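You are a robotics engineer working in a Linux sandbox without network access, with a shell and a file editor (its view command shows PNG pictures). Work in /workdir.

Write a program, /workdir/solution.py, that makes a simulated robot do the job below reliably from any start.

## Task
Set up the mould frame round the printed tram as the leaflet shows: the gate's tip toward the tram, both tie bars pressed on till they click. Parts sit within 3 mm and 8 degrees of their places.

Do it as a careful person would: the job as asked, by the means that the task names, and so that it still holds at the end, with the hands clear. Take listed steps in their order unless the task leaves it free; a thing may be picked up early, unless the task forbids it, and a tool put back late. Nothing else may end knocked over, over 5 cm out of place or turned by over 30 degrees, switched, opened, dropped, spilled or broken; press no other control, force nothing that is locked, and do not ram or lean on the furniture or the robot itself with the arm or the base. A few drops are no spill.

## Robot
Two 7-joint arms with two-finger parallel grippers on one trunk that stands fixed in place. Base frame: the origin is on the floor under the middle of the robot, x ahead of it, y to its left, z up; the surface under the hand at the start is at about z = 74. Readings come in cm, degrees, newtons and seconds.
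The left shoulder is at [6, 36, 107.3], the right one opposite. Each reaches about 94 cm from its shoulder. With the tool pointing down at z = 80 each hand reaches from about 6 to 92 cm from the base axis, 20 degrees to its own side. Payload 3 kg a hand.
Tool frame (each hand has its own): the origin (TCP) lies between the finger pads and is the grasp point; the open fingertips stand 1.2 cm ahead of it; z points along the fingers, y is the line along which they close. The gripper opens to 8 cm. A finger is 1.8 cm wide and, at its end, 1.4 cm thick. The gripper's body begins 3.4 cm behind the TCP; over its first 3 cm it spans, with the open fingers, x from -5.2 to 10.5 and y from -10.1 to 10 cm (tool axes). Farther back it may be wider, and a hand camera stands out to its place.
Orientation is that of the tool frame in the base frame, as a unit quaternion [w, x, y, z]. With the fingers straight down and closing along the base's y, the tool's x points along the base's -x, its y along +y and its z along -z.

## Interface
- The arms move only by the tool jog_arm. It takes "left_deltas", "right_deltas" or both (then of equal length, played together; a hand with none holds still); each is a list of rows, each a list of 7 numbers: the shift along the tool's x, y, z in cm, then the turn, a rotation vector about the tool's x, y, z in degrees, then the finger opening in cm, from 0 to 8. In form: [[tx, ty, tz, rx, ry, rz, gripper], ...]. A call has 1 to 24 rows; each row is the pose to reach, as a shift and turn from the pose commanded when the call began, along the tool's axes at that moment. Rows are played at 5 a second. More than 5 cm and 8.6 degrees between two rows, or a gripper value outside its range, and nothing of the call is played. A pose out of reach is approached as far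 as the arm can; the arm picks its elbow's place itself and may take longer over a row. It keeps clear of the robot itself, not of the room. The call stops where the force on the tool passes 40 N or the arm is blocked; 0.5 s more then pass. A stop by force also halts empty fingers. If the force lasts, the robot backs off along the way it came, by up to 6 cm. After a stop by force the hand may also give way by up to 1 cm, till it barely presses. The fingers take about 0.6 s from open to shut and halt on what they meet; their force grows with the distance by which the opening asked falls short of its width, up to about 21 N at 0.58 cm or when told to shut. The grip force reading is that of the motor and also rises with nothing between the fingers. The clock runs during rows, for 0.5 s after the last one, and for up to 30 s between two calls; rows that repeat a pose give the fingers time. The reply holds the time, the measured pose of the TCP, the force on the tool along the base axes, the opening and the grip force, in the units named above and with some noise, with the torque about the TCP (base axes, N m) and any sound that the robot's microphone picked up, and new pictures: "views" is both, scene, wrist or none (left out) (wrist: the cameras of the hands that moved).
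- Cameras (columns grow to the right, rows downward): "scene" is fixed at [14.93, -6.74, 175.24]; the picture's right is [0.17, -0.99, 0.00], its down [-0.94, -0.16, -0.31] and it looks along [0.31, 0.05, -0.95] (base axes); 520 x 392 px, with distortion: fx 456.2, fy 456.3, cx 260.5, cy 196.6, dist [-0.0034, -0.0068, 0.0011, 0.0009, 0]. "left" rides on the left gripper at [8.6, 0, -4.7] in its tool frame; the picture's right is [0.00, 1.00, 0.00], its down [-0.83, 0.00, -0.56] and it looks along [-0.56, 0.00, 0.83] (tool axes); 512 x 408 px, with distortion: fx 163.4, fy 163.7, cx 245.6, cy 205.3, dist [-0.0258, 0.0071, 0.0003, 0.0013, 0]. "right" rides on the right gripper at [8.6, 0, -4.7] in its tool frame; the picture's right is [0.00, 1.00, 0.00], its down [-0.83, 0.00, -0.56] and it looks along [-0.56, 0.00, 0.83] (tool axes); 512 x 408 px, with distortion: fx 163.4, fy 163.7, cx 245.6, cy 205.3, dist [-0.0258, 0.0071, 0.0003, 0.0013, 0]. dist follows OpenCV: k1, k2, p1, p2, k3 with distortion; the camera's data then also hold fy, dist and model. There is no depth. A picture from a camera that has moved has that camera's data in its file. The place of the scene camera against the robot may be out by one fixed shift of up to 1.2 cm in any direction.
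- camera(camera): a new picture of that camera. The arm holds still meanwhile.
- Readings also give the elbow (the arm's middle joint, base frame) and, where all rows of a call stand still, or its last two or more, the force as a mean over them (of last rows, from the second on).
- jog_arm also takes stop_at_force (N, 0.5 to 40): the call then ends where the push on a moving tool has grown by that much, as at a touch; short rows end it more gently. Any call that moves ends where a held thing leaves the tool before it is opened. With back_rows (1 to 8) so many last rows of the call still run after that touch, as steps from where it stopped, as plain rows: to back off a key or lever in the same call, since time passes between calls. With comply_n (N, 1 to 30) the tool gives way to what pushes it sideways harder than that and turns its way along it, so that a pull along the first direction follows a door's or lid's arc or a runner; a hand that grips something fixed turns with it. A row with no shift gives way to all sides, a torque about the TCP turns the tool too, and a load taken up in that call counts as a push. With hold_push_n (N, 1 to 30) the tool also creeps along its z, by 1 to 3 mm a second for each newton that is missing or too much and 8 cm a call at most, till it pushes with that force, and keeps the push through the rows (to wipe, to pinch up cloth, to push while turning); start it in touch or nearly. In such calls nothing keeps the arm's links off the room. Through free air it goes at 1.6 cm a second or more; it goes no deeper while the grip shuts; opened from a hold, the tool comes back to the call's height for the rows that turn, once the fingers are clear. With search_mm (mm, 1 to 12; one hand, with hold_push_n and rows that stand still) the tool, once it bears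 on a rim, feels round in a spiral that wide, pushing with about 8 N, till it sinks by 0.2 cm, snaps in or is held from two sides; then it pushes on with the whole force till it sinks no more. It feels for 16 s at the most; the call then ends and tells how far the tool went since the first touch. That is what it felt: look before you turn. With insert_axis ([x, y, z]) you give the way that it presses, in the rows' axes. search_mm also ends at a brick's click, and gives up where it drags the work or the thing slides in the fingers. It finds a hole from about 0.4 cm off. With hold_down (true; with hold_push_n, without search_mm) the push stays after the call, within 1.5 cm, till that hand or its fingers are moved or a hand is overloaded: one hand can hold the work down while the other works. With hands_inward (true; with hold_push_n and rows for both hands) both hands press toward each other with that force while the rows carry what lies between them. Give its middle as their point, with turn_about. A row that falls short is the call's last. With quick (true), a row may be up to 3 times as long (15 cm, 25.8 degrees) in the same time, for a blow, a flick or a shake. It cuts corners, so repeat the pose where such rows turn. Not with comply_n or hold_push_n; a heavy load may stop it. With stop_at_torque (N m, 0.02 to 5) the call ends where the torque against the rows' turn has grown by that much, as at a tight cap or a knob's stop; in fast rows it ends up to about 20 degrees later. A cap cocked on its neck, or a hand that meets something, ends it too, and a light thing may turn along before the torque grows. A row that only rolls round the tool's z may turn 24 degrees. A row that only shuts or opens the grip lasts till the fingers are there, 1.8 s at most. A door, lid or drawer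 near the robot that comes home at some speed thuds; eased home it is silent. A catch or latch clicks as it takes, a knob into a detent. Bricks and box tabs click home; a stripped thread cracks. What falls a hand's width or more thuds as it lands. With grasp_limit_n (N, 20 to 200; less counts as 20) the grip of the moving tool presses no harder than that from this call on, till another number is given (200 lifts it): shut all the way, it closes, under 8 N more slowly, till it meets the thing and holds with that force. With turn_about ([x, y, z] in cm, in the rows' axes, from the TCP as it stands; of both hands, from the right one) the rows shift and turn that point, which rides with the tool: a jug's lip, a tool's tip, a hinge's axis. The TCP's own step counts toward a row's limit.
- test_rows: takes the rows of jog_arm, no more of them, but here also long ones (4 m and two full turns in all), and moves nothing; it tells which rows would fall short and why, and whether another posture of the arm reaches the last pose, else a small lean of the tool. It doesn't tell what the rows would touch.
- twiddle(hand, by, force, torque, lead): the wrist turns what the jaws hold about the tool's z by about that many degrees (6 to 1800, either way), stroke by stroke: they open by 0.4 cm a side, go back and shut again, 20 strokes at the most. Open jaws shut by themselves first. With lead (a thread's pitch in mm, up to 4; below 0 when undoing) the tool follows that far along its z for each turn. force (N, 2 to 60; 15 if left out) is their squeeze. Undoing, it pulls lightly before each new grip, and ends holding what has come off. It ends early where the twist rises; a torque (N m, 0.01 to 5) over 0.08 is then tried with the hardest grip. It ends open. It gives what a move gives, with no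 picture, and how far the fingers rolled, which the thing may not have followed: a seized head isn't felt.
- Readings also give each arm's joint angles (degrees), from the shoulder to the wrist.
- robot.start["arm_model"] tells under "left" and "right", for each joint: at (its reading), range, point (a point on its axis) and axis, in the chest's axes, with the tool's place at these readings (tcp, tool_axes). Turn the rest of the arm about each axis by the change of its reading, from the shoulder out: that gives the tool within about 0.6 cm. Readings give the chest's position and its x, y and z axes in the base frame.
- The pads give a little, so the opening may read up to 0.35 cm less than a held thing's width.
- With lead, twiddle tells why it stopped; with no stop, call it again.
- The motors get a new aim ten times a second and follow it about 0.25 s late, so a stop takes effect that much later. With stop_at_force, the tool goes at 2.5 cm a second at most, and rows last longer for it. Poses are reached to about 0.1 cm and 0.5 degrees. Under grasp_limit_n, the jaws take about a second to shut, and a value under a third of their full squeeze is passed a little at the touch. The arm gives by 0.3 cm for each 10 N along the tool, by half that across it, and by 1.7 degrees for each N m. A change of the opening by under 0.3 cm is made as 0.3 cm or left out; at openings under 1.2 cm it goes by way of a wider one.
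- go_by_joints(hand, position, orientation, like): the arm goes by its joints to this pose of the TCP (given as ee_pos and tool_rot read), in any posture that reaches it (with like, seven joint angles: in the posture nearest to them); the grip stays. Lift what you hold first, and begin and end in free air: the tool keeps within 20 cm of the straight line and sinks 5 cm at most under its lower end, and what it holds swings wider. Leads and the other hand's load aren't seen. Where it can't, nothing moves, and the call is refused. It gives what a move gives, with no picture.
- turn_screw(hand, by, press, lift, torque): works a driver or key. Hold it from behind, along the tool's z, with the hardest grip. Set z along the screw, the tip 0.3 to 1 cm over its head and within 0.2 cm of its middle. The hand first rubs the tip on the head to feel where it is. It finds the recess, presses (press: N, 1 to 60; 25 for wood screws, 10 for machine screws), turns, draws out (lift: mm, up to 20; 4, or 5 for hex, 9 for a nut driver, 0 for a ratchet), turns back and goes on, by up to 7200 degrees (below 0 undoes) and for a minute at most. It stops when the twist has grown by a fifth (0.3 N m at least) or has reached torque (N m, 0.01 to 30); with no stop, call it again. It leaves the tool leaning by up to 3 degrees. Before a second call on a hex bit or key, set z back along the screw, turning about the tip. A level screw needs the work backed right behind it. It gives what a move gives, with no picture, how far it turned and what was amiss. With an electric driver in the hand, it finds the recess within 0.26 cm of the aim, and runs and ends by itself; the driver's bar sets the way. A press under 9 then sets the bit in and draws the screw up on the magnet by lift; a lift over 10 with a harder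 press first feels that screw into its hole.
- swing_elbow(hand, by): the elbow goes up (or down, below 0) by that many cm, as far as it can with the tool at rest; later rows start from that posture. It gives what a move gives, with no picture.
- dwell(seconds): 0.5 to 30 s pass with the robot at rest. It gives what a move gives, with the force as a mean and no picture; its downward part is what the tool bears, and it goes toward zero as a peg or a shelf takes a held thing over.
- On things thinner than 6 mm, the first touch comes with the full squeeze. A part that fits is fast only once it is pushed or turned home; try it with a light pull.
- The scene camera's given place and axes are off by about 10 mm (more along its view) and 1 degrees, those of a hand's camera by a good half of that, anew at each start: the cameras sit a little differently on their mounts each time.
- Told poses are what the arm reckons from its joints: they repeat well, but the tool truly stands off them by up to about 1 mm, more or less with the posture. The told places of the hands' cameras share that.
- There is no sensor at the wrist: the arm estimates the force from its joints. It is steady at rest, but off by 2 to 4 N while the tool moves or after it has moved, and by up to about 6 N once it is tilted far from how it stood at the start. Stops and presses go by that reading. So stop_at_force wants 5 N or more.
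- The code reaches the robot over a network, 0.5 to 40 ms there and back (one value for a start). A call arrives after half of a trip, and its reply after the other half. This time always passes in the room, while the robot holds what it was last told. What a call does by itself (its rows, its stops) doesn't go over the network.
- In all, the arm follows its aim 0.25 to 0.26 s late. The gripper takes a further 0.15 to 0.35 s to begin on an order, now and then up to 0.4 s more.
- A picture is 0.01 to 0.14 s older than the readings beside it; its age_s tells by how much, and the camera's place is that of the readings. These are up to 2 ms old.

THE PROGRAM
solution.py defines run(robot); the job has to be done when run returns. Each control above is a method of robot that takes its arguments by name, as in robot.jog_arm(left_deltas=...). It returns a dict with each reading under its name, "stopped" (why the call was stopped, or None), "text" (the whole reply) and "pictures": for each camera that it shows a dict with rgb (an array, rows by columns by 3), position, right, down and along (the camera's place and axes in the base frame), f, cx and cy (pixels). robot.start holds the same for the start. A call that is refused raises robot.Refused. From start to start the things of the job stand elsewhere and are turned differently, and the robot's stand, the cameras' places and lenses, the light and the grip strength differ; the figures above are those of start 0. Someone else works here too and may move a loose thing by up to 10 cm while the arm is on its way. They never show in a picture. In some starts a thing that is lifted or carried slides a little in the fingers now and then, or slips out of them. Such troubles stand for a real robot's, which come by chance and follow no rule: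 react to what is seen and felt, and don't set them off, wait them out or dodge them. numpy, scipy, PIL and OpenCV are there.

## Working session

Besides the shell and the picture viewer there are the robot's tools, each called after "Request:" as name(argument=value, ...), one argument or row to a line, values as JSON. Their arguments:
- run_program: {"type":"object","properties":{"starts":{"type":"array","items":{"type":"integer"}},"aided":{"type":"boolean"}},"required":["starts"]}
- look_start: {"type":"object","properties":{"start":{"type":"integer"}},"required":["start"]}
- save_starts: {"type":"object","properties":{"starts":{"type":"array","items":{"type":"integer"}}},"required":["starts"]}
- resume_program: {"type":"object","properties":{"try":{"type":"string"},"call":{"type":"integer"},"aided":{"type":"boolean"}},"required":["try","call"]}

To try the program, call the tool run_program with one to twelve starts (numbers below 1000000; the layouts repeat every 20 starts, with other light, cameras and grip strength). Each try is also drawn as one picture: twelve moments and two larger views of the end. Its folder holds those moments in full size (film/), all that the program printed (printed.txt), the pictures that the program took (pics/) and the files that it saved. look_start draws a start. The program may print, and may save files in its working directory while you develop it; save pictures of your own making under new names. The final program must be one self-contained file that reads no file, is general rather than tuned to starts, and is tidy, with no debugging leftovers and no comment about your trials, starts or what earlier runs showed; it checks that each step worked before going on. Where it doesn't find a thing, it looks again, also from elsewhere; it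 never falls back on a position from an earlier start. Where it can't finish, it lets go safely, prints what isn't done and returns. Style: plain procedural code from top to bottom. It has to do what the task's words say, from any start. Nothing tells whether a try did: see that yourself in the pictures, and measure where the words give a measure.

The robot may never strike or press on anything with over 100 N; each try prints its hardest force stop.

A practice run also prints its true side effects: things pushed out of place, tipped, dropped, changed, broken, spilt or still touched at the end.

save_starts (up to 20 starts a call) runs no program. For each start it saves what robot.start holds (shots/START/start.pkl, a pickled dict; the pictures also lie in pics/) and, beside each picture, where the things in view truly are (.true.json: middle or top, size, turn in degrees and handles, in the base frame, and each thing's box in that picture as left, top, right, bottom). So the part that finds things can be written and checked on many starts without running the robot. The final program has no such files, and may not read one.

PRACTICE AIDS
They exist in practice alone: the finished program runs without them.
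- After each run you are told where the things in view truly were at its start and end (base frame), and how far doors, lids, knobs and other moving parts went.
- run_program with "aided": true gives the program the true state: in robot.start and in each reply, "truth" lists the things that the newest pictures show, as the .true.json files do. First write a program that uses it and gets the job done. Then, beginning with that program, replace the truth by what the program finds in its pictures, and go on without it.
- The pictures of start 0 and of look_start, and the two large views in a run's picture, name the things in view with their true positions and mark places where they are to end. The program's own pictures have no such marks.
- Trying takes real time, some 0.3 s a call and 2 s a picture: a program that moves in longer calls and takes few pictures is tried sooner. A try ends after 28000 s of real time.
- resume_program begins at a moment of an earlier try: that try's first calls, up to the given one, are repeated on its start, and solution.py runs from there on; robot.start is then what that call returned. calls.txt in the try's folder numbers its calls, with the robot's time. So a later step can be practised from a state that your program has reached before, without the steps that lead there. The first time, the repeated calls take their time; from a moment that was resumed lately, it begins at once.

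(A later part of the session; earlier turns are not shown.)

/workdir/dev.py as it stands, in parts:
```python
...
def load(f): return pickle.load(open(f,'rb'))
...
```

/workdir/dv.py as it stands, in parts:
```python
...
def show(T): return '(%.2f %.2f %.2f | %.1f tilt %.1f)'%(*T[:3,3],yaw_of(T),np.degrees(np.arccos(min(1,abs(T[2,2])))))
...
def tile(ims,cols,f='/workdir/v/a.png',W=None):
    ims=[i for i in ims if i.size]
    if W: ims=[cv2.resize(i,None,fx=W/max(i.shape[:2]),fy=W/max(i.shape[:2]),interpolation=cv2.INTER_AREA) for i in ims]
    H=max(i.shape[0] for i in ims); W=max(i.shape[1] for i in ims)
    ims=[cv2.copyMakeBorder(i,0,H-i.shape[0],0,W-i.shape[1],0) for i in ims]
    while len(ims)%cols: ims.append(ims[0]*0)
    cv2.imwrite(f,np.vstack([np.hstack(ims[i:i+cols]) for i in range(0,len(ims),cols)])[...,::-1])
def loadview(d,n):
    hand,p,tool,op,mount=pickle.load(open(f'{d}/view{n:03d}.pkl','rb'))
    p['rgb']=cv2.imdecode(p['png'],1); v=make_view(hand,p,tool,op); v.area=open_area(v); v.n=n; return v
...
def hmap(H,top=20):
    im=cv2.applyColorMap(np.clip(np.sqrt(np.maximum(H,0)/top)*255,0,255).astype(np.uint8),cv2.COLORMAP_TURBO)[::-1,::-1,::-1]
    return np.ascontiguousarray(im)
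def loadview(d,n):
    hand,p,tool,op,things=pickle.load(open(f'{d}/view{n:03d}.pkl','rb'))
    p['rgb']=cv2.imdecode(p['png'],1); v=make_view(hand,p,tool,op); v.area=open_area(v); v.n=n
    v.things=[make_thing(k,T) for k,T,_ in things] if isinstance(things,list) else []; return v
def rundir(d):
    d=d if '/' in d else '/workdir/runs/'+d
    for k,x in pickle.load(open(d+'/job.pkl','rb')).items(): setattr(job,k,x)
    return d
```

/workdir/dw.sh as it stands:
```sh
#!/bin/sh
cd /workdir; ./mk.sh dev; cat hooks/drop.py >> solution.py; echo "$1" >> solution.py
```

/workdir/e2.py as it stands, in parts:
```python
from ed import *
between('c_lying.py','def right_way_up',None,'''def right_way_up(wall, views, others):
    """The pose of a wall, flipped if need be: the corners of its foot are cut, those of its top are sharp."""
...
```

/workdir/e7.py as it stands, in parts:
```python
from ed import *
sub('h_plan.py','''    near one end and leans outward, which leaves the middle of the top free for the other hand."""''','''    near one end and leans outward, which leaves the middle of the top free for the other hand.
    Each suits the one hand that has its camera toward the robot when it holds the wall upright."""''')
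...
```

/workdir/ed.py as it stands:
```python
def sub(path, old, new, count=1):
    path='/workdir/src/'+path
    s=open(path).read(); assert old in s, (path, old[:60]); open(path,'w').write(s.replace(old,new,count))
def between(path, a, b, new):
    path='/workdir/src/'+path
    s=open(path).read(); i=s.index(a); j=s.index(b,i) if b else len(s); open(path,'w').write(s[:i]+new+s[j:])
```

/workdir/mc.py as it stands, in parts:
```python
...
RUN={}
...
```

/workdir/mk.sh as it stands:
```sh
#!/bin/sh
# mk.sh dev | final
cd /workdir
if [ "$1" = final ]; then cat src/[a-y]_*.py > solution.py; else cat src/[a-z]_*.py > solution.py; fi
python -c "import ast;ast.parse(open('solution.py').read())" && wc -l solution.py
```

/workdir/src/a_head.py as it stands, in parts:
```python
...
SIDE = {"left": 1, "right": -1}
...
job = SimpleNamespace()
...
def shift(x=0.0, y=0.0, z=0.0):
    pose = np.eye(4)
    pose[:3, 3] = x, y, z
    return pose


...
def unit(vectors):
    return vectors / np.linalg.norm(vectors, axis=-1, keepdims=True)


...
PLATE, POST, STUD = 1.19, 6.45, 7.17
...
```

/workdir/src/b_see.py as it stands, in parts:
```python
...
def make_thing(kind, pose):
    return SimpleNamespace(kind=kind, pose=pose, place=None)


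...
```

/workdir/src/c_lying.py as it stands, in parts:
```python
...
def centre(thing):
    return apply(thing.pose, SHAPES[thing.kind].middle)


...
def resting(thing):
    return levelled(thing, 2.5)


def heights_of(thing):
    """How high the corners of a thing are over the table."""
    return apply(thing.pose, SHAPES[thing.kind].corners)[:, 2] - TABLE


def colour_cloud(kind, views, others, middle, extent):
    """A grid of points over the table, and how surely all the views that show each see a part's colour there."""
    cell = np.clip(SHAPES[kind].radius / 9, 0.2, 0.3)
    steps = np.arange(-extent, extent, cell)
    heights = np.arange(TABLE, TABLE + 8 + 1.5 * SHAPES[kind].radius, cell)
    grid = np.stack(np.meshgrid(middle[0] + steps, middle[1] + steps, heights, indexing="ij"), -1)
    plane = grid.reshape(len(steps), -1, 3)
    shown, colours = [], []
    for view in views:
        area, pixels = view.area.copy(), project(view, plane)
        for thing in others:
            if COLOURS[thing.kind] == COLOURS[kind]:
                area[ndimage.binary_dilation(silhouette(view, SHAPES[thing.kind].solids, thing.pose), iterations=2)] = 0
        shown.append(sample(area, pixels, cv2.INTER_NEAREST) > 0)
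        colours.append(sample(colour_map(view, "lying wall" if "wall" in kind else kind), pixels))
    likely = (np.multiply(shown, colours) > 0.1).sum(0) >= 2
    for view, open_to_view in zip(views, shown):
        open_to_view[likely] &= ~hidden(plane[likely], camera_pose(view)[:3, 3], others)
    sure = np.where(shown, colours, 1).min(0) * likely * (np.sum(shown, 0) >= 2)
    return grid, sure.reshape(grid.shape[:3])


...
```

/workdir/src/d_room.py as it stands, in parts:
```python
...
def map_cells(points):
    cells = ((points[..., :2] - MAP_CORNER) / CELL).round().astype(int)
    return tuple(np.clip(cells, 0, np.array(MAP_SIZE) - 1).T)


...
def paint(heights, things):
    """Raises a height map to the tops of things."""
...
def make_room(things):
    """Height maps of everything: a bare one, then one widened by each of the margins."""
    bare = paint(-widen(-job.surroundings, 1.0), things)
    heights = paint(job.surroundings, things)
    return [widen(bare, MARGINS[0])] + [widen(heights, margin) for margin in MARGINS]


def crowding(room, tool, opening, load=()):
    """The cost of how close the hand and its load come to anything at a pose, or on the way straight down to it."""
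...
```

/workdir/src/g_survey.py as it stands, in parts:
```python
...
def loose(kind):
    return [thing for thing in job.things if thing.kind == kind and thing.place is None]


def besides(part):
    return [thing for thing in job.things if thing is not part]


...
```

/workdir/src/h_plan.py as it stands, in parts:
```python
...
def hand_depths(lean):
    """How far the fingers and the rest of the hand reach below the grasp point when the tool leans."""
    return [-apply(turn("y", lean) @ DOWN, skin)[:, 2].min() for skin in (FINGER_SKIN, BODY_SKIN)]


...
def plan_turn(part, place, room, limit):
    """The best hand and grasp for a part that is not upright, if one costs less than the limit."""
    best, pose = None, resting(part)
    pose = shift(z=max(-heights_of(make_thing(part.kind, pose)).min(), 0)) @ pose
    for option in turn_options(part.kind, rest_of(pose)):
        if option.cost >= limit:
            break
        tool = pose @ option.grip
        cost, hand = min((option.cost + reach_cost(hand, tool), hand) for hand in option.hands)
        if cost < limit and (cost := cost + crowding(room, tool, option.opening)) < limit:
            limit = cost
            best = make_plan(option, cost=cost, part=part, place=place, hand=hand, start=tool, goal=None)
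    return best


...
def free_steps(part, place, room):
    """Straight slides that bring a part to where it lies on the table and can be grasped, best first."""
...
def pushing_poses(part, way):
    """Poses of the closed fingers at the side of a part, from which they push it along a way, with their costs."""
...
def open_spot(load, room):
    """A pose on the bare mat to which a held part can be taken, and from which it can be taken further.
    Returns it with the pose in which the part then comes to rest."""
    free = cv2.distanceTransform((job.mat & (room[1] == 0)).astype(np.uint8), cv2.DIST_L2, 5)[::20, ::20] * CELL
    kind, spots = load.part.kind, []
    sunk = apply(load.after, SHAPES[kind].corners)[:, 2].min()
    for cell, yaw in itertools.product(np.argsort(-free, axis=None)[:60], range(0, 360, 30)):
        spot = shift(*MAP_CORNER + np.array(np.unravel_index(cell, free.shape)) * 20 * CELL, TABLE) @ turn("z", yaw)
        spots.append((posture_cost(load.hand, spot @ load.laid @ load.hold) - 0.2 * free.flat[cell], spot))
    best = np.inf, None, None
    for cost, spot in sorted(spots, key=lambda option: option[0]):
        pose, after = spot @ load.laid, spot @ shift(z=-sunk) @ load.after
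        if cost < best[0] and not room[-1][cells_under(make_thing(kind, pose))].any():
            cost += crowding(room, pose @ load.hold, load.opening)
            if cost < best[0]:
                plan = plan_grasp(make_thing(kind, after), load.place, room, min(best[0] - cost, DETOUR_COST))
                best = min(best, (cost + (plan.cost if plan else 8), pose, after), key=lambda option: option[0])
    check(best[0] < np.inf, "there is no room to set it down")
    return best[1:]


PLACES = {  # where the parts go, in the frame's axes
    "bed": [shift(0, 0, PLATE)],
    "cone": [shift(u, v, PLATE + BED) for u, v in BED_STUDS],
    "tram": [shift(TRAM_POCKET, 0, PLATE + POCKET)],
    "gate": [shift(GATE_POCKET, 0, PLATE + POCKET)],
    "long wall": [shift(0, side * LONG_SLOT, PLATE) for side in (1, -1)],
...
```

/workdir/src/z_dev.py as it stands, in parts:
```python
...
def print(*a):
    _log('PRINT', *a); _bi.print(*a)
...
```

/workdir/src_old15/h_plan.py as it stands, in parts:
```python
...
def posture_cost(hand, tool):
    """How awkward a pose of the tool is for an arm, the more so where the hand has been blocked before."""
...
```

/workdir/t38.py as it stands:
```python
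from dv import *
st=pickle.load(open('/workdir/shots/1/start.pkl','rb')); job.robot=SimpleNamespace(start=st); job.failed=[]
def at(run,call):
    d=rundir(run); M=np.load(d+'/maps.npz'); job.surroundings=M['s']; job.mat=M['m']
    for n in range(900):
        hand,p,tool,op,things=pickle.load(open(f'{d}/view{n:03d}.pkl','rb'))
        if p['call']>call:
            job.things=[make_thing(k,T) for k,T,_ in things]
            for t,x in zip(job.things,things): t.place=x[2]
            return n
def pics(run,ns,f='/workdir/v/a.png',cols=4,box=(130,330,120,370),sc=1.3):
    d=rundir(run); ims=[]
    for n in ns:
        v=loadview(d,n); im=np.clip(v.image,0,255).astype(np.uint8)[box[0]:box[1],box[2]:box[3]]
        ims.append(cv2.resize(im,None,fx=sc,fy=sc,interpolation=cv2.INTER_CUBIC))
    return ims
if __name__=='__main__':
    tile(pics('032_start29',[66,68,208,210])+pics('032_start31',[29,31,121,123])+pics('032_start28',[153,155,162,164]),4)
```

```bash
cd /workdir && cat hooks/drop.py; cat lg.sh; sed -n 1,3p runs/032_start28/log.txt; tail -3 runs/032_start28/solution.py 2>/dev/null; ls runs/032_start28 | grep -v view | head -20
```

```text
# ======== drop hook (development only)
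_rng = np.random.default_rng(int(abs(1000 * np.sin(_tm.time()))))
_dropped = {}
_DROP = {'bed': 1, 'cone': 3, 'tram': 1, 'gate': 1, 'long wall': 2, 'short wall': 2, 'tie bar': 2}
_jog2 = jog
def jog(hand, poses, **o):
    load = job.load
    if load and load.hand == hand and not o and getattr(load, 'goal', None) is not None:
        kind = load.part.kind
        if not hasattr(load, 'rows'):
            want = _dropped.get(kind, 0) < _DROP.get(kind, 0) and job.__dict__.get('fresh', True)
            load.rows = int(_rng.integers(*_ROWS)) if want else 10 ** 6
        if load.rows < len(poses):
            k = load.rows; batch = poses[:k + 3][:22]
            rows = [[*map(float, to_row(inverse(job.aim[hand]) @ p)), 0.0 if i < k else min(load.width + 2, 8.0)] for i, p in enumerate(batch)]
            job.reply = job.robot.jog_arm(**{f"{hand}_deltas": rows})
            job.aim[hand] = batch[-1]; job.opening[hand] = 8.0
            _dropped[kind] = _dropped.get(kind, 0) + 1; job.fresh = False
            job.load, job.focus = None, tool_pose(hand)[:2, 3]
            _log('DROP', kind, _show(tool_pose(hand)))
            raise Setback("it slipped out of the fingers")
        load.rows -= len(poses)
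    return _jog2(hand, poses, **o)
_fill = fill
def fill(kind, place):
    job.fresh = True
    return _fill(kind, place)
_fill1 = fill
def fill(kind, place):
    ok = _fill1(kind, place)
    if not ok:
        _log('PRINT', 'GAVE UP', kind)
        if job.load: set_down()
    return ok or kind in ('cone', 'tram', 'gate', 'tie bar')
_SKIP = ()
_fill2 = fill
def fill(kind, place):
    return kind in _SKIP or _fill2(kind, place)
_ROWS = (1, 12)
#!/bin/sh
# main events of a run
grep -h "TAKEOVER\|WAY_UP\|FIND_LYING\|CHOOSE\|PRINT\|DROP\|IN_PLACE\|OPEN_SPOT\|search=\|40 N\|thud" /workdir/runs/$1*/log.txt | sed 's/ [a-z_]*<[a-z_]* / /' | cut -c1-${2:-190}
#1 move<travel jog l  (31.99 60.04 109.99|-179.9 t0.0) miss [-0.01  0.04 -0.01] F [ 1.7 -0.3 -1.2] w7.99  
#2 move<travel jog r  (44.02 -14.02 102.00|180.0 t0.1) miss [ 0.02 -0.02  0.  ] F [1.4 0.1 0.3] w7.99  
#4 move<travel jog r  (43.99 -14.00 103.98|180.0 t0.1) miss [-0.01  0.   -0.02] F [ 0.6  0.1 -1.2] w7.99  
    return kind in _SKIP or _fill2(kind, place)
_ROWS = (1, 12)
_SKIP=('long wall','short wall'); _DROP={'bed':1,'cone':3,'tram':1,'gate':1,'tie bar':2}; _ROWS=(1,14)
calls.txt
film
film.png
fits.pkl
job.pkl
log.txt
lying.pkl
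maps.npz
pics
printed.txt
raw.txt
solution.py
```

```bash
cd /workdir && rm -rf src_old34 && cp -r src src_old34 && ./dw.sh "_DROP={'bed':1,'cone':2,'tram':1,'gate':1,'long wall':1,'short wall':1,'tie bar':1}; _ROWS=(1,10)"
```

```text
2021 solution.py
```

Request:
run_program(
  starts=[120,121,122,127],
  aided=true,
)

```text
start 120: the program ran to its end; ended at 1886 s after 1119 calls; force stops 0; side effects: none; picture: runs/035_start120/film.png
truly, at the start (base frame, cm): parting bed middle [66.2, -24.2, 75.1], turned -96.0 degrees; printed tram middle [60.8, 2.5, 75.1], turned 73.0 degrees; pouring gate middle [67.8, -6.8, 74.9], turned 36.0 degrees; locating cone middle [58.8, -12.8, 74.8], turned -63.0 degrees; locating cone middle [40.1, -16.6, 74.8], turned 0.0 degrees; locating cone middle [48.1, -21.7, 74.8], turned -35.0 degrees; long mould wall middle [47.7, 20.3, 77.3], turned -62.0 degrees; long mould wall middle [43.6, 18.2, 77.3], turned -62.0 degrees; short mould wall middle [39.5, 16.0, 77.3], turned -62.0 degrees; short mould wall middle [35.5, 13.9, 77.3], turned -62.0 degrees; tie bar middle [66.0, 24.0, 74.6], turned -35.0 degrees; tie bar middle [41.5, -10.3, 74.6], turned -24.0 degrees; dust filter middle [51.8, -35.5, 75.0], turned 90.0 degrees; slotted block middle [41.6, 17.1, 74.9], turned -62.0 degrees; filter housing middle [61.8, -41.5, 76.0], turned -95.0 degrees; mould leaflet middle [82.8, -1.9, 87.3], turned -85.0 degrees
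truly, at the end (base frame, cm): parting bed middle [52.8, 0.0, 76.3], turned -90.0 degrees; printed tram middle [52.8, 0.7, 77.4], turned -90.0 degrees; locating cone middle [54.6, 4.7, 77.6], turned -167.0 degrees; locating cone middle [54.6, -2.8, 77.6], turned 140.0 degrees; long mould wall middle [56.0, 0.0, 77.7], turned 90.0 degrees; long mould wall middle [49.7, 0.0, 77.7], turned -90.0 degrees; short mould wall middle [52.8, -7.2, 77.7], turned -180.0 degrees; short mould wall middle [52.8, 7.2, 77.7], turned 0.0 degrees; tie bar middle [52.8, 7.3, 81.1], turned -90.0 degrees; tie bar middle [52.8, -7.2, 81.1], turned -90.0 degrees; yellow lead middle [43.6, 59.0, 74.3]; red lead middle [43.5, 74.0, 74.3]; filter chassis middle [51.8, -57.0, 75.0], turned -90.0 degrees; green lead middle [43.6, 44.0, 74.3]; filter fan middle [44.8, -42.0, 75.0], turned -78.0 degrees; yellow plug middle [55.1, 62.3, 74.7], turned -90.0 degrees
bed: it slipped out of the fingers
cone: it slipped out of the fingers
cone: it slipped out of the fingers
tram: it slipped out of the fingers
gate: it slipped out of the fingers
long wall: it slipped out of the fingers
short wall: it slipped out of the fingers
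short wall: it slipped out of the fingers
tie bar: it slipped out of the fingers
The mould frame is set up.

start 121: the program ran to its end; ended at 1103 s after 662 calls; force stops 0; side effects: none; picture: runs/035_start121/film.png
truly, at the start (base frame, cm): parting bed middle [39.7, 8.8, 75.1], turned 15.0 degrees; printed tram middle [58.5, -16.5, 75.1], turned -91.0 degrees; pouring gate middle [39.1, -14.6, 74.9], turned -40.0 degrees; locating cone middle [69.2, -2.9, 74.8], turned -120.0 degrees; locating cone middle [54.3, -18.5, 74.8], turned -7.0 degrees; locating cone middle [42.0, -3.9, 74.8], turned 21.0 degrees; long mould wall middle [61.4, 26.8, 77.3], turned -123.0 degrees; long mould wall middle [57.6, 29.3, 77.3], turned -123.0 degrees; short mould wall middle [53.7, 31.8, 77.3], turned -123.0 degrees; short mould wall middle [49.8, 34.3, 77.3], turned -123.0 degrees; tie bar middle [40.2, 20.6, 74.6], turned 126.0 degrees; tie bar middle [58.9, -7.0, 74.6], turned 166.0 degrees; green lead middle [43.6, 54.0, 74.3]; green plug middle [55.2, 50.7, 74.7], turned -90.0 degrees; slotted block middle [55.6, 30.6, 74.9], turned -123.0 degrees; green plug middle [55.2, 57.3, 74.7], turned -90.0 degrees
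truly, at the end (base frame, cm): parting bed middle [52.8, 10.0, 76.3], turned -90.0 degrees; printed tram middle [52.8, 10.6, 77.4], turned 90.0 degrees; pouring gate middle [52.7, 6.0, 77.2], turned -90.0 degrees; locating cone middle [54.6, 14.7, 77.6], turned -37.0 degrees; locating cone middle [54.7, 7.2, 77.6], turned 99.0 degrees; locating cone middle [51.0, 14.8, 77.6], turned 155.0 degrees; long mould wall middle [61.3, 10.4, 74.2], turned -89.0 degrees; long mould wall middle [55.9, 10.0, 77.7], turned -90.0 degrees; short mould wall middle [53.7, 31.8, 77.3], turned -123.0 degrees; short mould wall middle [49.9, 34.3, 77.3], turned -123.0 degrees; tie bar middle [40.2, 20.6, 74.6], turned 126.0 degrees; tie bar middle [61.1, -8.9, 74.6], turned 180.0 degrees; green lead middle [43.6, 54.0, 74.3]; yellow lead middle [43.6, 69.0, 74.3]; green plug middle [55.2, 57.3, 74.7], turned -90.0 degrees; filter chassis middle [51.8, -47.0, 75.0], turned -90.0 degrees
bed: it slipped out of the fingers
cone: it slipped out of the fingers
cone: it slipped out of the fingers
tram: it slipped out of the fingers
gate: it slipped out of the fingers
long wall: it slipped out of the fingers
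long wall: there is no room for the hand beside it
long wall: there is no room for the hand beside it
long wall: there is no room for the hand beside it
long wall: there is no room for the hand beside it
long wall: there is no room for the hand beside it
long wall: there is no room for the hand beside it
long wall: there is no room for the hand beside it
long wall: there is no room for the hand beside it
long wall: there is no room for the hand beside it
long wall: there is no room for the hand beside it
long wall: there is no room for the hand beside it
long wall: there is no room for the hand beside it
long wall: there is no room for the hand beside it
Not done: long wall, short wall, short wall, tie bar, tie bar

start 122: the program crashed; ended at 108 s after 66 calls; force stops 0; side effects: mould bed is still touched; picture: runs/035_start122/film.png
truly, at the start (base frame, cm): parting bed middle [76.3, -19.8, 75.1], turned -87.0 degrees; printed tram middle [65.3, -21.3, 75.1], turned 10.0 degrees; pouring gate middle [44.5, -23.1, 74.9], turned 34.0 degrees; locating cone middle [48.8, -3.3, 74.8], turned -118.0 degrees; locating cone middle [52.6, 4.1, 74.8], turned -6.0 degrees; locating cone middle [72.7, 3.9, 74.8], turned -101.0 degrees; long mould wall middle [62.5, 17.2, 77.3], turned -100.0 degrees; long mould wall middle [58.0, 18.0, 77.3], turned -100.0 degrees; short mould wall middle [53.4, 18.8, 77.3], turned -100.0 degrees; short mould wall middle [48.9, 19.6, 77.3], turned -100.0 degrees; tie bar middle [86.9, 16.2, 74.6], turned -119.0 degrees; tie bar middle [71.2, 9.7, 74.6], turned 59.0 degrees; slotted block middle [55.7, 18.4, 74.9], turned -100.0 degrees; green plug middle [65.2, 35.7, 74.7], turned -90.0 degrees; green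 lead middle [53.6, 39.0, 74.3]; dust filter middle [61.8, -40.5, 75.0], turned 90.0 degrees
truly, at the end (base frame, cm): parting bed middle [76.5, -20.0, 78.1], turned -94.0 degrees; printed tram middle [65.3, -21.3, 75.1], turned 10.0 degrees; pouring gate middle [44.5, -23.1, 74.9], turned 34.0 degrees; locating cone middle [48.8, -3.3, 74.8], turned -118.0 degrees; locating cone middle [52.6, 4.1, 74.8], turned -6.0 degrees; locating cone middle [72.7, 3.9, 74.8], turned -101.0 degrees; long mould wall middle [62.5, 17.2, 77.3], turned -100.0 degrees; long mould wall middle [58.0, 18.0, 77.3], turned -100.0 degrees; short mould wall middle [53.4, 18.8, 77.3], turned -100.0 degrees; short mould wall middle [48.9, 19.6, 77.3], turned -100.0 degrees; tie bar middle [86.9, 16.2, 74.6], turned -119.0 degrees; tie bar middle [71.2, 9.7, 74.6], turned 59.0 degrees; mould leaflet middle [93.3, -10.1, 87.3], turned -85.0 degrees; filter housing middle [71.8, -46.5, 76.0], turned -95.0 degrees; yellow lead middle [53.6, 54.0, 74.3]; red lead middle [53.5, 69.0, 74.3]
bed: there is no room to set it down
bed: there is no room to set it down
bed: there is no room to set it down
bed: there is no room to set it down
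bed: there is no room to set it down
bed: there is no room to set it down
bed: there is no room to set it down
bed: there is no room to set it down
bed: there is no room to set it down
bed: there is no room to set it down
bed: there is no room to set it down
bed: there is no room to set it down
bed: there is no room to set it down
Traceback (most recent call last):
  File "solution.py", line 2016, in run
    _run(_Robot(robot))
    ~~~~^^^^^^^^^^^^^^^
  File "solution.py", line 1911, in run
    while steps and fill(*steps[0]):
                    ~~~~^^^^^^^^^^^
  File "solution.py", line 2060, in fill
    return kind in _SKIP or _fill2(kind, place)
                            ~~~~~~^^^^^^^^^^^^^
  File "solution.py", line 2055, in fill
    if job.load: set_down()
                 ~~~~~~~~^^
  File "solution.py", line 1709, in set_down
    spot, after = open_spot(load, make_room(job.things))
                  ~~~~~~~~~^^^^^^^^^^^^^^^^^^^^^^^^^^^^^
  File "solution.py", line 1974, in wrapped
    t = _tm.process_time(); r = f(*a, **k); t = _tm.process_time() - t
                                ~^^^^^^^^^
  File "solution.py", line 1589, in open_spot
    check(best[0] < np.inf, "there is no room to set it down")
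    ~~~~~^^^^^^^^^^^^^^^^^^^^^^^^^^^^^^^^^^^^^^^^^^^^^^^^^^^^^
  File "solution.py", line 29, in check
    raise Setback(complaint)
<run_path>.Setback: there is no room to set it down

start 127: the program ran to its end; ended at 1494 s after 897 calls; force stops 0; side effects: none; picture: runs/035_start127/film.png
truly, at the start (base frame, cm): parting bed middle [60.2, -18.4, 75.1], turned 55.0 degrees; printed tram middle [39.9, -11.7, 75.1], turned 98.0 degrees; pouring gate middle [34.6, -36.0, 74.9], turned -53.0 degrees; locating cone middle [39.5, 9.3, 74.8], turned 107.0 degrees; locating cone middle [35.8, -0.3, 74.8], turned 83.0 degrees; locating cone middle [47.5, -24.8, 74.8], turned 146.0 degrees; long mould wall middle [58.1, 22.6, 77.3], turned -69.0 degrees; long mould wall middle [53.8, 20.9, 77.3], turned -69.0 degrees; short mould wall middle [49.5, 19.2, 77.3], turned -69.0 degrees; short mould wall middle [45.2, 17.6, 77.3], turned -69.0 degrees; tie bar middle [58.6, 3.8, 74.6], turned 172.0 degrees; tie bar middle [29.6, 8.3, 74.6], turned -167.0 degrees; mould leaflet middle [79.9, -8.2, 87.3], turned -96.0 degrees; slotted block middle [51.7, 20.1, 74.9], turned -69.0 degrees; green plug middle [50.2, 35.7, 74.7], turned -90.0 degrees; green lead middle [38.6, 39.0, 74.3]
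truly, at the end (base frame, cm): parting bed middle [47.8, -5.0, 76.3], turned -90.0 degrees; printed tram middle [47.8, -4.3, 77.4], turned -90.0 degrees; pouring gate middle [47.7, -9.0, 77.2], turned -90.0 degrees; locating cone middle [49.6, -0.3, 77.6], turned 22.0 degrees; locating cone middle [49.7, -7.8, 77.6], turned 89.0 degrees; locating cone middle [46.0, -0.3, 77.6], turned 173.0 degrees; long mould wall middle [50.9, -5.0, 77.7], turned -90.0 degrees; long mould wall middle [49.7, 7.5, 77.3], turned -112.0 degrees; short mould wall middle [49.5, 19.2, 77.3], turned -69.0 degrees; short mould wall middle [45.2, 17.6, 77.3], turned -69.0 degrees; tie bar middle [41.0, -25.0, 74.6], turned 150.0 degrees; tie bar middle [29.6, 8.3, 74.6], turned -167.0 degrees; yellow lead middle [38.6, 54.0, 74.3]; red lead middle [38.5, 69.0, 74.3]; filter fan middle [39.8, -47.0, 75.0], turned -78.0 degrees; filter chassis middle [46.8, -62.0, 75.0], turned -90.0 degrees
bed: it slipped out of the fingers
cone: it slipped out of the fingers
cone: it lies otherwise than it seemed to
cone: it slipped out of the fingers
tram: it slipped out of the fingers
tram: it slipped out of the fingers
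gate: it slipped out of the fingers
long wall: it slipped out of the fingers
long wall: it slipped out of the fingers
long wall: it is not to be seen
long wall: there is no room for the hand beside it
long wall: there is no room for the hand beside it
long wall: there is no room for the hand beside it
long wall: there is no room for the hand beside it
long wall: there is no room for the hand beside it
long wall: there is no room for the hand beside it
long wall: there is no room for the hand beside it
long wall: there is no room for the hand beside it
long wall: there is no room for the hand beside it
long wall: there is no room for the hand beside it
long wall: there is no room for the hand beside it
long wall: there is no room for the hand beside it
long wall: there is no room for the hand beside it
Not done: long wall, short wall, short wall, tie bar, tie bar
```

```bash
cd /workdir && grep -v "jog\|fit[0-9]" runs/035_start122/log.txt | cut -c1-260 | head -30; cat dv.py | head -60; cat mcv.py
```

```text
#55 find_rack<survey FIND block (55.63 18.31 74.12|80.3 t0.2)0.55 
#55 survey<run FIND_RACK rack b(55.63 18.31 74.12|80.3 t0.2)0.55 l0.76 l0.81 s0.86 s0.90 5s
#55 survey<run FIND bed (76.17 -19.78 74.13|-86.3 t0.4)0.86 
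#55 survey<run FIND tram (65.21 -21.23 74.12|10.1 t0.5)0.91 
#55 survey<run FIND gate (45.24 -22.50 74.17|34.5 t0.3)0.87 
#55 survey<run FIND cone (48.75 -3.31 74.10|-1.7 t0.1)0.94 (52.52 4.05 74.10|10.9 t0.1)0.93 (72.60 3.83 74.12|1.0 t0.1)0.79 
#55 survey<run FIND tie bar (71.09 9.64 74.05|149.5 t0.4)0.92 (86.81 16.12 74.07|151.7 t0.5)0.81 
#55 fill<fill CHOOSE bed (76.17 -19.78 74.13|-86.3 t0.4) right cost 5.5 grip (1.50 -0.00 1.45|-15.0 t20.0) open 8.0 RELAY 
#55 fill<fill UNTANGLE l [  -1.   41.   46.  102.  -36.   53. -120.] 
#55 fill<fill UNTANGLE r [-67. -39.  21. 148.  14.  70. -56.] 
#61 come_down<grip REFIT bed 0.81 
#61 come_down<grip FIND bed (76.23 -19.71 73.96|-86.6 t0.2)0.81 
#64 grip<pick REFIT bed 0.74 
#66 fill<fill PRINT bed: there is no room to set it down
#66 fill<fill PRINT bed: there is no room to set it down
#66 fill<fill PRINT bed: there is no room to set it down
#66 fill<fill PRINT bed: there is no room to set it down
#66 fill<fill PRINT bed: there is no room to set it down
#66 fill<fill PRINT bed: there is no room to set it down
#66 fill<fill PRINT bed: there is no room to set it down
#66 fill<fill PRINT bed: there is no room to set it down
#66 fill<fill PRINT bed: there is no room to set it down
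#66 fill<fill PRINT bed: there is no room to set it down
#66 fill<fill PRINT bed: there is no room to set it down
#66 fill<fill PRINT bed: there is no room to set it down
#66 fill<fill PRINT bed: there is no room to set it down
#66 fill<run PRINT GAVE UP bed
"""offline helpers on top of the sources"""
import glob, pickle, json, sys, time, os
src=''.join(open(f).read() for f in sorted(glob.glob('/workdir/src/[a-y]_*.py')))
exec(compile(src,'sol','exec'),globals())
np.set_printoptions(suppress=True,linewidth=200,precision=2)
job.mount={h:np.eye(4) for h in SIDE}
def oldview(f,hand,opening=8):
    p=pickle.load(open(f,'rb')); T=shift(*p['pose'][0]); T[:3,:3]=p['pose'][1]
    v=make_view(hand,p,T,opening); v.area=open_area(v); return v
def survey_views(s):
    d=glob.glob(f'/workdir/runs/00[89]_start{s}')[0]
    return {n:oldview(f'{d}/{n}.pkl','right' if n[0]=='r' else 'left') for n in['r0','r1','l0','l1']}
KN={'parting bed':'bed','printed tram':'tram','pouring gate':'gate','locating cone':'cone','long mould wall':'long wall','short mould wall':'short wall','tie bar':'tie bar','slotted block':'block'}
def from_truth(t):
    k=KN[t['name']]; T=shift(*t['centre'][:2],t['foot_top_z'][0])@turn('z',t['yaw']+(90 if k=='tie bar' else 0))
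    if k=='gate': T=T@shift(0.99)
    return make_thing(k,T)
def truth(s):
    out={}
    for f in glob.glob(f'/workdir/shots/{s%20}/pics/*.true.json'):
        for t in json.load(open(f))['things']:
            if t['name'] in KN: out[(t['name'],tuple(t['centre']))]=from_truth(t)
    return list(out.values())
def yaw_of(T): return np.degrees(np.arctan2(T[1,0],T[0,0]))
def show(T): return '(%.2f %.2f %.2f | %.1f tilt %.1f)'%(*T[:3,3],yaw_of(T),np.degrees(np.arccos(min(1,abs(T[2,2])))))
def overlay(v,things,others=(),sc=3,pad=15,crop=True,text=''):
    im=cv2.resize(np.clip(v.image,0,255).astype(np.uint8),None,fx=sc,fy=sc,interpolation=cv2.INTER_CUBIC); U=[]
    c,_=cv2.findContours(cv2.resize(v.area,None,fx=sc,fy=sc,interpolation=cv2.INTER_NEAREST),cv2.RETR_LIST,cv2.CHAIN_APPROX_SIMPLE); cv2.drawContours(im,c,-1,(255,0,255),1)
    for t in things:
        P,_=visible_edges(v,t,[o for o in list(things)+list(others) if o is not t]); uv=project(v,P); U.append(uv)
        for q in (uv+0.5)*sc-0.5: cv2.circle(im,(int(q[0]*16),int(q[1]*16)),12,(0,255,255),-1,cv2.LINE_AA,4)
    U=np.vstack(U) if U else []
    if crop and len(U):
        a=np.maximum(U.min(0)-pad,0)*sc; b=np.minimum(U.max(0)+pad,[512,408])*sc
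        im=im[int(a[1]):int(b[1]),int(a[0]):int(b[0])].copy()
    if text: cv2.putText(im,text,(3,14),0,0.5,(255,255,0),1)
    return im
def tile(ims,cols,f='/workdir/v/a.png',W=None):
    ims=[i for i in ims if i.size]
    if W: ims=[cv2.resize(i,None,fx=W/max(i.shape[:2]),fy=W/max(i.shape[:2]),interpolation=cv2.INTER_AREA) for i in ims]
    H=max(i.shape[0] for i in ims); W=max(i.shape[1] for i in ims)
    ims=[cv2.copyMakeBorder(i,0,H-i.shape[0],0,W-i.shape[1],0) for i in ims]
    while len(ims)%cols: ims.append(ims[0]*0)
    cv2.imwrite(f,np.vstack([np.hstack(ims[i:i+cols]) for i in range(0,len(ims),cols)])[...,::-1])
def loadview(d,n):
    hand,p,tool,op,mount=pickle.load(open(f'{d}/view{n:03d}.pkl','rb'))
    p['rgb']=cv2.imdecode(p['png'],1); v=make_view(hand,p,tool,op); v.area=open_area(v); v.n=n; return v
def loadrun(d,upto=1000):
    d=d if '/' in d else '/workdir/runs/'+d
    for k,x in pickle.load(open(d+'/job.pkl','rb')).items(): setattr(job,k,x)
    return [loadview(d,n) for n in range(min(upto,len(glob.glob(d+'/view*.pkl'))))]
def hmap(H,top=20):
    im=cv2.applyColorMap(np.clip(np.sqrt(np.maximum(H,0)/top)*255,0,255).astype(np.uint8),cv2.COLORMAP_TURBO)[::-1,::-1,::-1]
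    return np.ascontiguousarray(im)
def loadview(d,n):
    hand,p,tool,op,things=pickle.load(open(f'{d}/view{n:03d}.pkl','rb'))
    p['rgb']=cv2.imdecode(p['png'],1); v=make_view(hand,p,tool,op); v.area=open_area(v); v.n=n
    v.things=[make_thing(k,T) for k,T,_ in things] if isinstance(things,list) else []; return v
def rundir(d):
    d=d if '/' in d else '/workdir/runs/'+d
from mc import *
ims=[]
for seed in eval(sys.argv[1]):
    lay,kind,place,part=case(seed,sys.argv[2:])
    H=paint(job.surroundings,besides(part)); im=hmap(H,12)[::-1,::-1].copy(); im[(H==0)&job.mat]=(90,90,70)
    im[cv2.dilate((paint(0*H,[part])>0).astype(np.uint8),None)>0]=255
    c=map_cells(centre(part)); im=cv2.copyMakeBorder(im,150,150,150,150,0)[c[0]:c[0]+300,c[1]:c[1]+300][::-1,::-1].copy()
    cv2.putText(im,'%d %s r%d (%.0f,%.0f)'%(seed,kind,rest_of(part.pose),*centre(part)[:2]),(3,14),0,0.5,(255,255,255),1); ims.append(im)
tile(ims,4)
```

```bash
cd /workdir && cat > t49.py <<'E'
from mc import *
ims=[]
for run,call in (('035_start122',58),RUN[2]):
    at(run,call); print(run, job.mat.sum()*0.01)
    H=paint(job.surroundings,job.things); im=hmap(H,12)[::-1,::-1].copy(); im[(H==0)&job.mat]=(90,90,70)
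    ims.append(cv2.resize(im[::-1,::-1],None,fx=0.5,fy=0.5,interpolation=cv2.INTER_AREA))
d=rundir('035_start122')
for n in (1,3): ims.append(cv2.resize(np.clip(loadview(d,n).image,0,255).astype(np.uint8),(565,450)))
tile(ims,2)
E
python t49.py
```

```text
035_start122 1931.72
/workdir/runs/035_start122 1931.72
```

View /workdir/v/a.png

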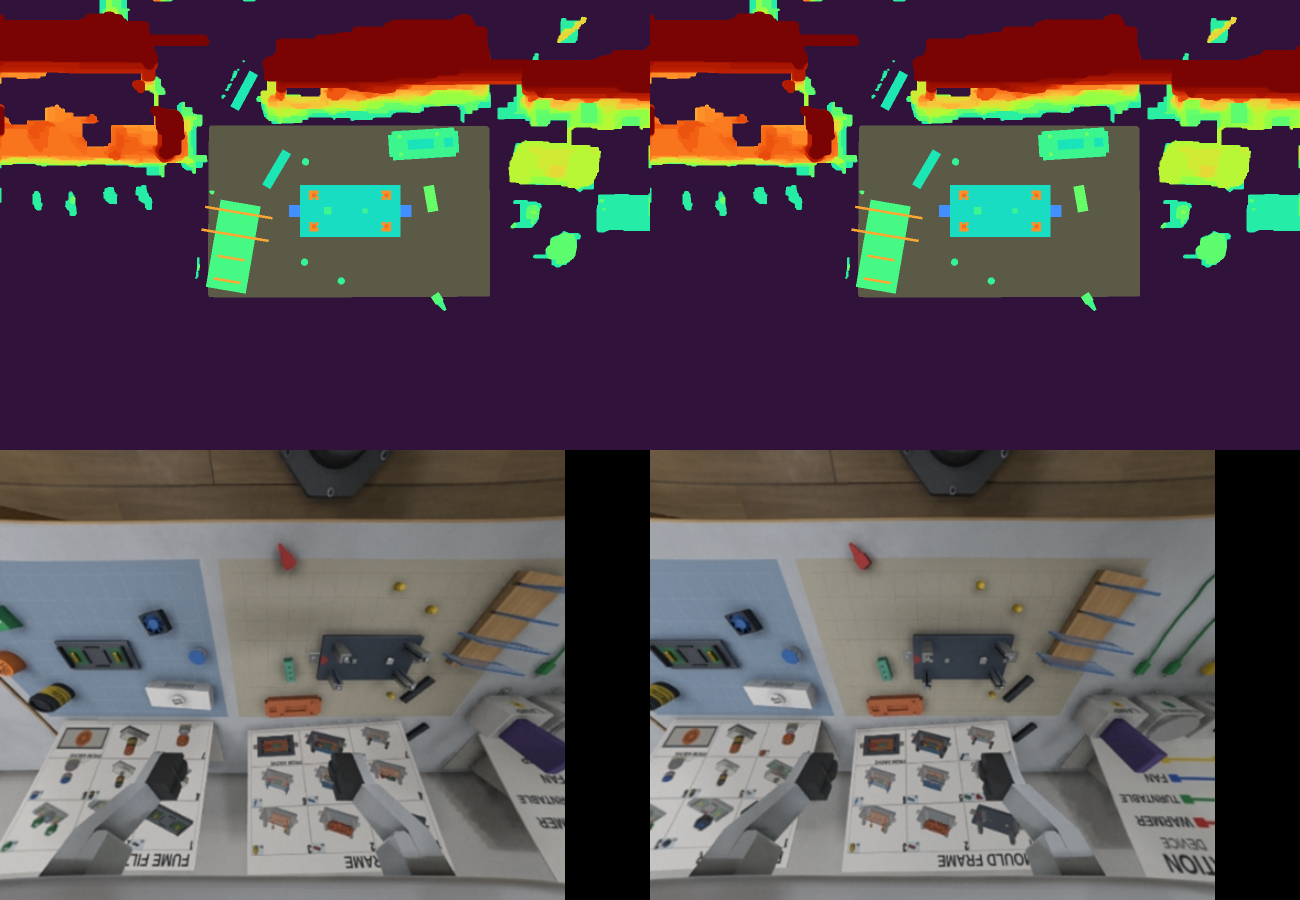

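```bash
cd /workdir && cat > t49.py <<'E'
from mc import *
at('035_start122',58); print('finger depth at lean 20', hand_depths(20))
E
python t49.py; ./lg.sh 035_start121 | grep -A6 "DROP long" | head -12; echo; ./lg.sh 035_start127 | grep -A22 "DROP long" | head -30
```

```text
finger depth at lean 20 [np.float64(1.4354492739361917), np.float64(-2.3561427861645203)]
#461 DROP long wall (56.00 10.06 87.98|89.8 t0.2)
#461 PRINT long wall: it slipped out of the fingers
#477 FIND_LYING L8 v132+4 long wall (61.33 10.43 74.28) rest1 tilt 90 s0.78 TRUE [61.3, 10.4, 74.2] tilt 90 7s
#492 RIGHT_WAY_UP  up [-1.   -0.01  0.  ] from 8 views 
#492 CHOOSE long wall (57.71 29.34 74.80|57.1 t0.0) left cost 0.7 grip (0.00 0.00 4.55|-0.0 t0.0) open 1.8  
#521 IN_PLACE long wall True 
#521 CHOOSE long wall (59.32 -7.17 73.88|76.0 t0.6) left cost 0.8 grip (0.00 0.00 1.60|-0.0 t0.0) open 3.2 CLEAR tie bar 5s

#571 DROP long wall (52.07 6.20 88.10|99.2 t0.1)
#571 PRINT long wall: it slipped out of the fingers
#589 FIND_LYING L12 v167+4 long wall (49.15 7.48 77.36) rest2 tilt 51 s0.78 TRUE [49.2, 7.4, 77.3] tilt 51 5s
#598 RIGHT_WAY_UP  up [-0.68  0.38  0.63] from 8 views 
#598 CHOOSE long wall (58.68 3.83 73.93|82.0 t0.6) right cost 5.9 grip (-1.00 0.00 1.60|-135.0 t0.0) open 5.7 CLEAR tie bar 2s
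#608 OPEN_SPOT (41.00 -25.00 74.00|60.0 t0.0) 8s
#629 FIND_LYING L13 v180+4 tie bar (41.04 -25.04 74.64) rest0 tilt 0 s0.89 TRUE [41.0, -25.0, 74.6] tilt 0 3s
#629 CHOOSE long wall (50.88 6.52 75.75|72.8 t51.0) left cost 9.8 grip (-0.05 -1.35 2.55|-20.0 t90.0) open 5.9 TURN 0 lean 1 
#643 PRINT long wall: it slipped out of the fingers
#660 FIND_LYING L14 v190+4 long wall (48.84 7.40 77.65) rest0 tilt 35 s0.30 TRUE [49.7, 7.5, 77.3] tilt 50 4s
#660 CHOOSE long wall (58.12 22.66 74.80|111.2 t0.0) left cost 2.2 grip (0.00 0.00 5.00|-0.0 t10.0) open 1.8  
#696 IN_PLACE long wall True 
#736 FIND_LYING L15 v215+4 long wall (44.79 -42.22 74.32) rest1 tilt 90 s0.03 TRUE [50.9, -5.0, 77.7] tilt 0 3s
#746 FIND_LYING L16 v219+4 long wall (44.72 -41.80 74.19) rest2 tilt 90 s0.03 TRUE [50.9, -5.0, 77.7] tilt 0 3s
#756 FIND_LYING L17 v223+4 long wall (50.97 -6.32 82.91) rest0 tilt 0 s0.10 TRUE [50.9, -5.0, 77.7] tilt 0 4s
#756 PRINT long wall: it is not to be seen
#774 FIND_LYING L18 v230+4 long wall (49.61 7.55 77.42) rest1 tilt 50 s0.80 TRUE [49.7, 7.5, 77.3] tilt 50 4s
#785 RIGHT_WAY_UP  up [-0.63  0.43  0.65] from 8 views 
#785 CHOOSE long wall NONE (51.21 6.45 75.77|-112.3 t49.5) 
#785 PRINT long wall: there is no room for the hand beside it
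#794 CHOOSE long wall NONE (51.21 6.45 75.77|-112.3 t49.5) 
#794 PRINT long wall: there is no room for the hand beside it
#800 CHOOSE long wall NONE (51.21 6.45 75.77|-112.3 t49.5) 
```

View /workdir/runs/035_start127/film.png

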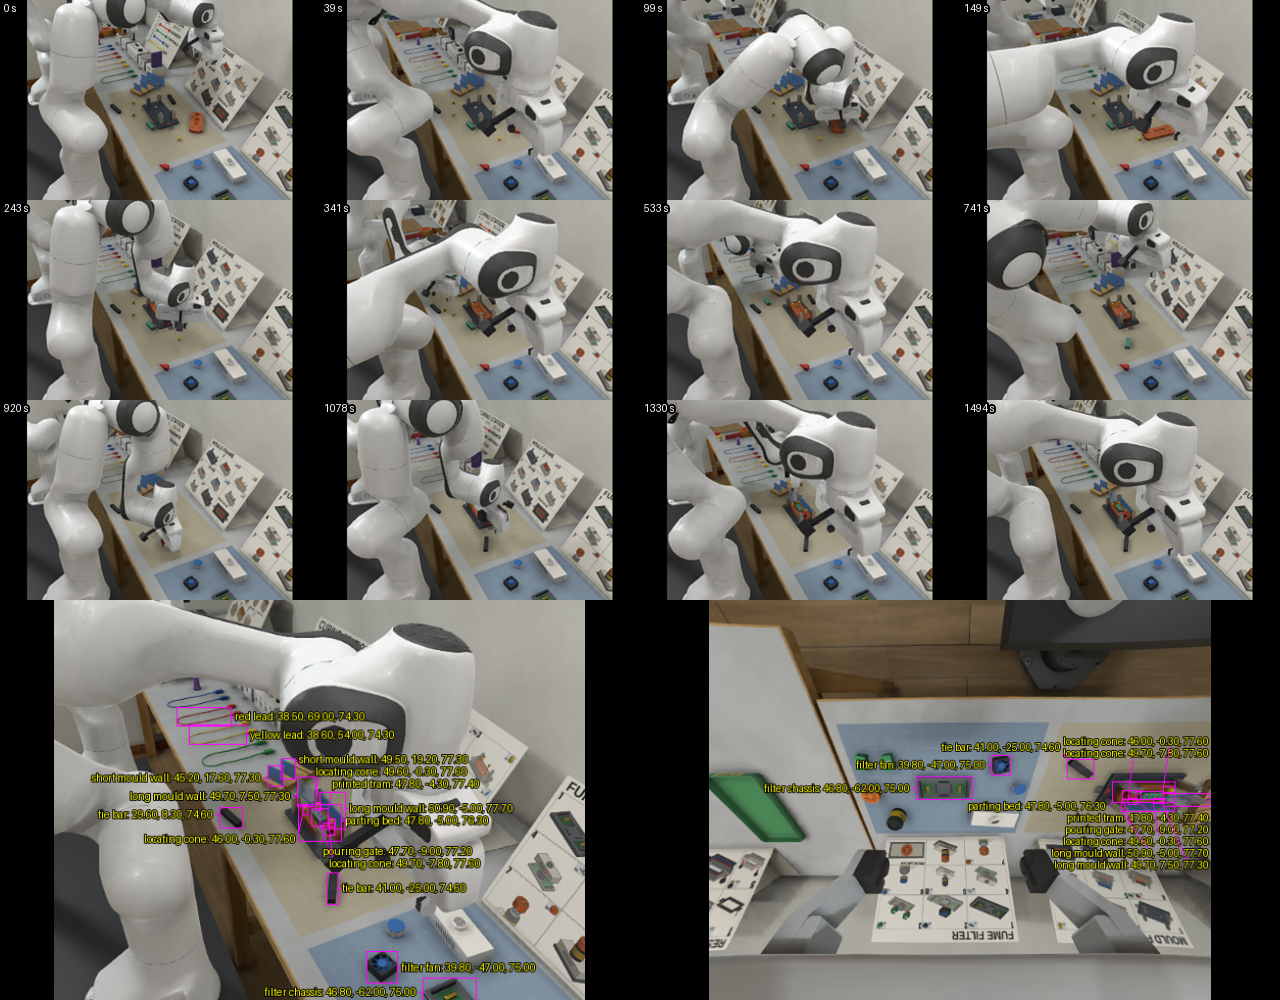

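```bash
cd /workdir && python - <<'E'
from ed import *
sub('h_plan.py','''    best, pose = None, resting(part)
    pose = shift(z=max(-heights_of(make_thing(part.kind, pose)).min(), 0)) @ pose
''','''    best, pose = None, grounded(part)
''')
sub('h_plan.py','''    best, pose = None, resting(part)
    for option in grasp_options''','''    best, pose = None, grounded(part)
    for option in grasp_options''')
sub('c_lying.py','''def colour_cloud(''','''def grounded(thing):
    """The resting pose of a thing, without the errors of sight that raise it off the table or sink it in."""
    lowest = heights_of(make_thing(thing.kind, resting(thing))).min()
    return shift(z=-lowest * (lowest < 0.3)) @ resting(thing)


def colour_cloud(''')
sub('h_plan.py','''    """A pose on the bare mat to which a held part can be taken, and from which it can be taken further.
    Returns it with the pose in which the part then comes to rest."""''','''    """A pose on the bare mat to which a held part can be taken, and from which it can be taken further;
    failing that, the pose it was taken from. Returns it with the pose in which the part then comes to rest."""''')
sub('h_plan.py','''    best = np.inf, None, None
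    for cost, spot''','''    best = 40 if heights_of(load.part).min() < POST else np.inf, load.part.pose, load.part.pose
    for cost, spot''')
sub('h_plan.py','crowding(room, pose @ load.hold, load.opening)','crowding(room, shift(z=0.2) @ pose @ load.hold, load.opening)')
E
cat > t49.py <<'E'
from mc import *
ims=[]
for run,call in (('035_start121',560),('035_start127',786)):
    at(run,call); part=loose('long wall')[0]; room=make_room(besides(part)); place=PLACES['long wall'][1]
    H=paint(job.surroundings,besides(part)); im=hmap(H,12)[::-1,::-1].copy(); im[(H==0)&job.mat]=(90,90,70)
    im[cv2.dilate((paint(0*H,[part])>0).astype(np.uint8),None)>0]=255
    c=map_cells(centre(part)); im=cv2.copyMakeBorder(im,300,300,300,300,0)[c[0]:c[0]+600,c[1]:c[1]+600][::-1,::-1].copy(); ims.append(im)
    st=free_steps(part,place,room); print(run,show(part.pose),[(round(c,1),s[:2].round(1).tolist()) for c,s in st])
    beside=make_room([part])
    for c,s in st:
        P=list(pushing_poses(part,unit(s))); ok=[p for _,p in P if crowding(room,p,0)<np.inf and crowding(beside,p,0)<np.inf]
        ok2=[p for p in ok if max(crowding(room,shift(*s*k)@p,0) for k in np.linspace(0,1,9))<np.inf]
        print(s[:2],len(P),len(ok),len(ok2),[round(min(posture_cost(h,p) for h in SIDE),1) for p in ok2][:8])
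tile(ims,2)
E
python t49.py
```

```text
035_start121 (63.88 10.46 74.28 | -89.2 tilt 90.0) [(np.float64(2.6), [-0.0, -7.0]), (np.float64(2.9), [1.8, -6.8]), (np.float64(3.5), [1.8, -3.0]), (np.float64(4.1), [1.3, -4.8])]
[-0. -7.] 142 0 0 []
[ 1.81 -6.76] 148 1 0 []
[ 1.75 -3.03] 0 0 0 []
[ 1.29 -4.83] 148 1 0 []
035_start127 (51.21 6.45 75.77 | -112.3 tilt 49.5) []
```

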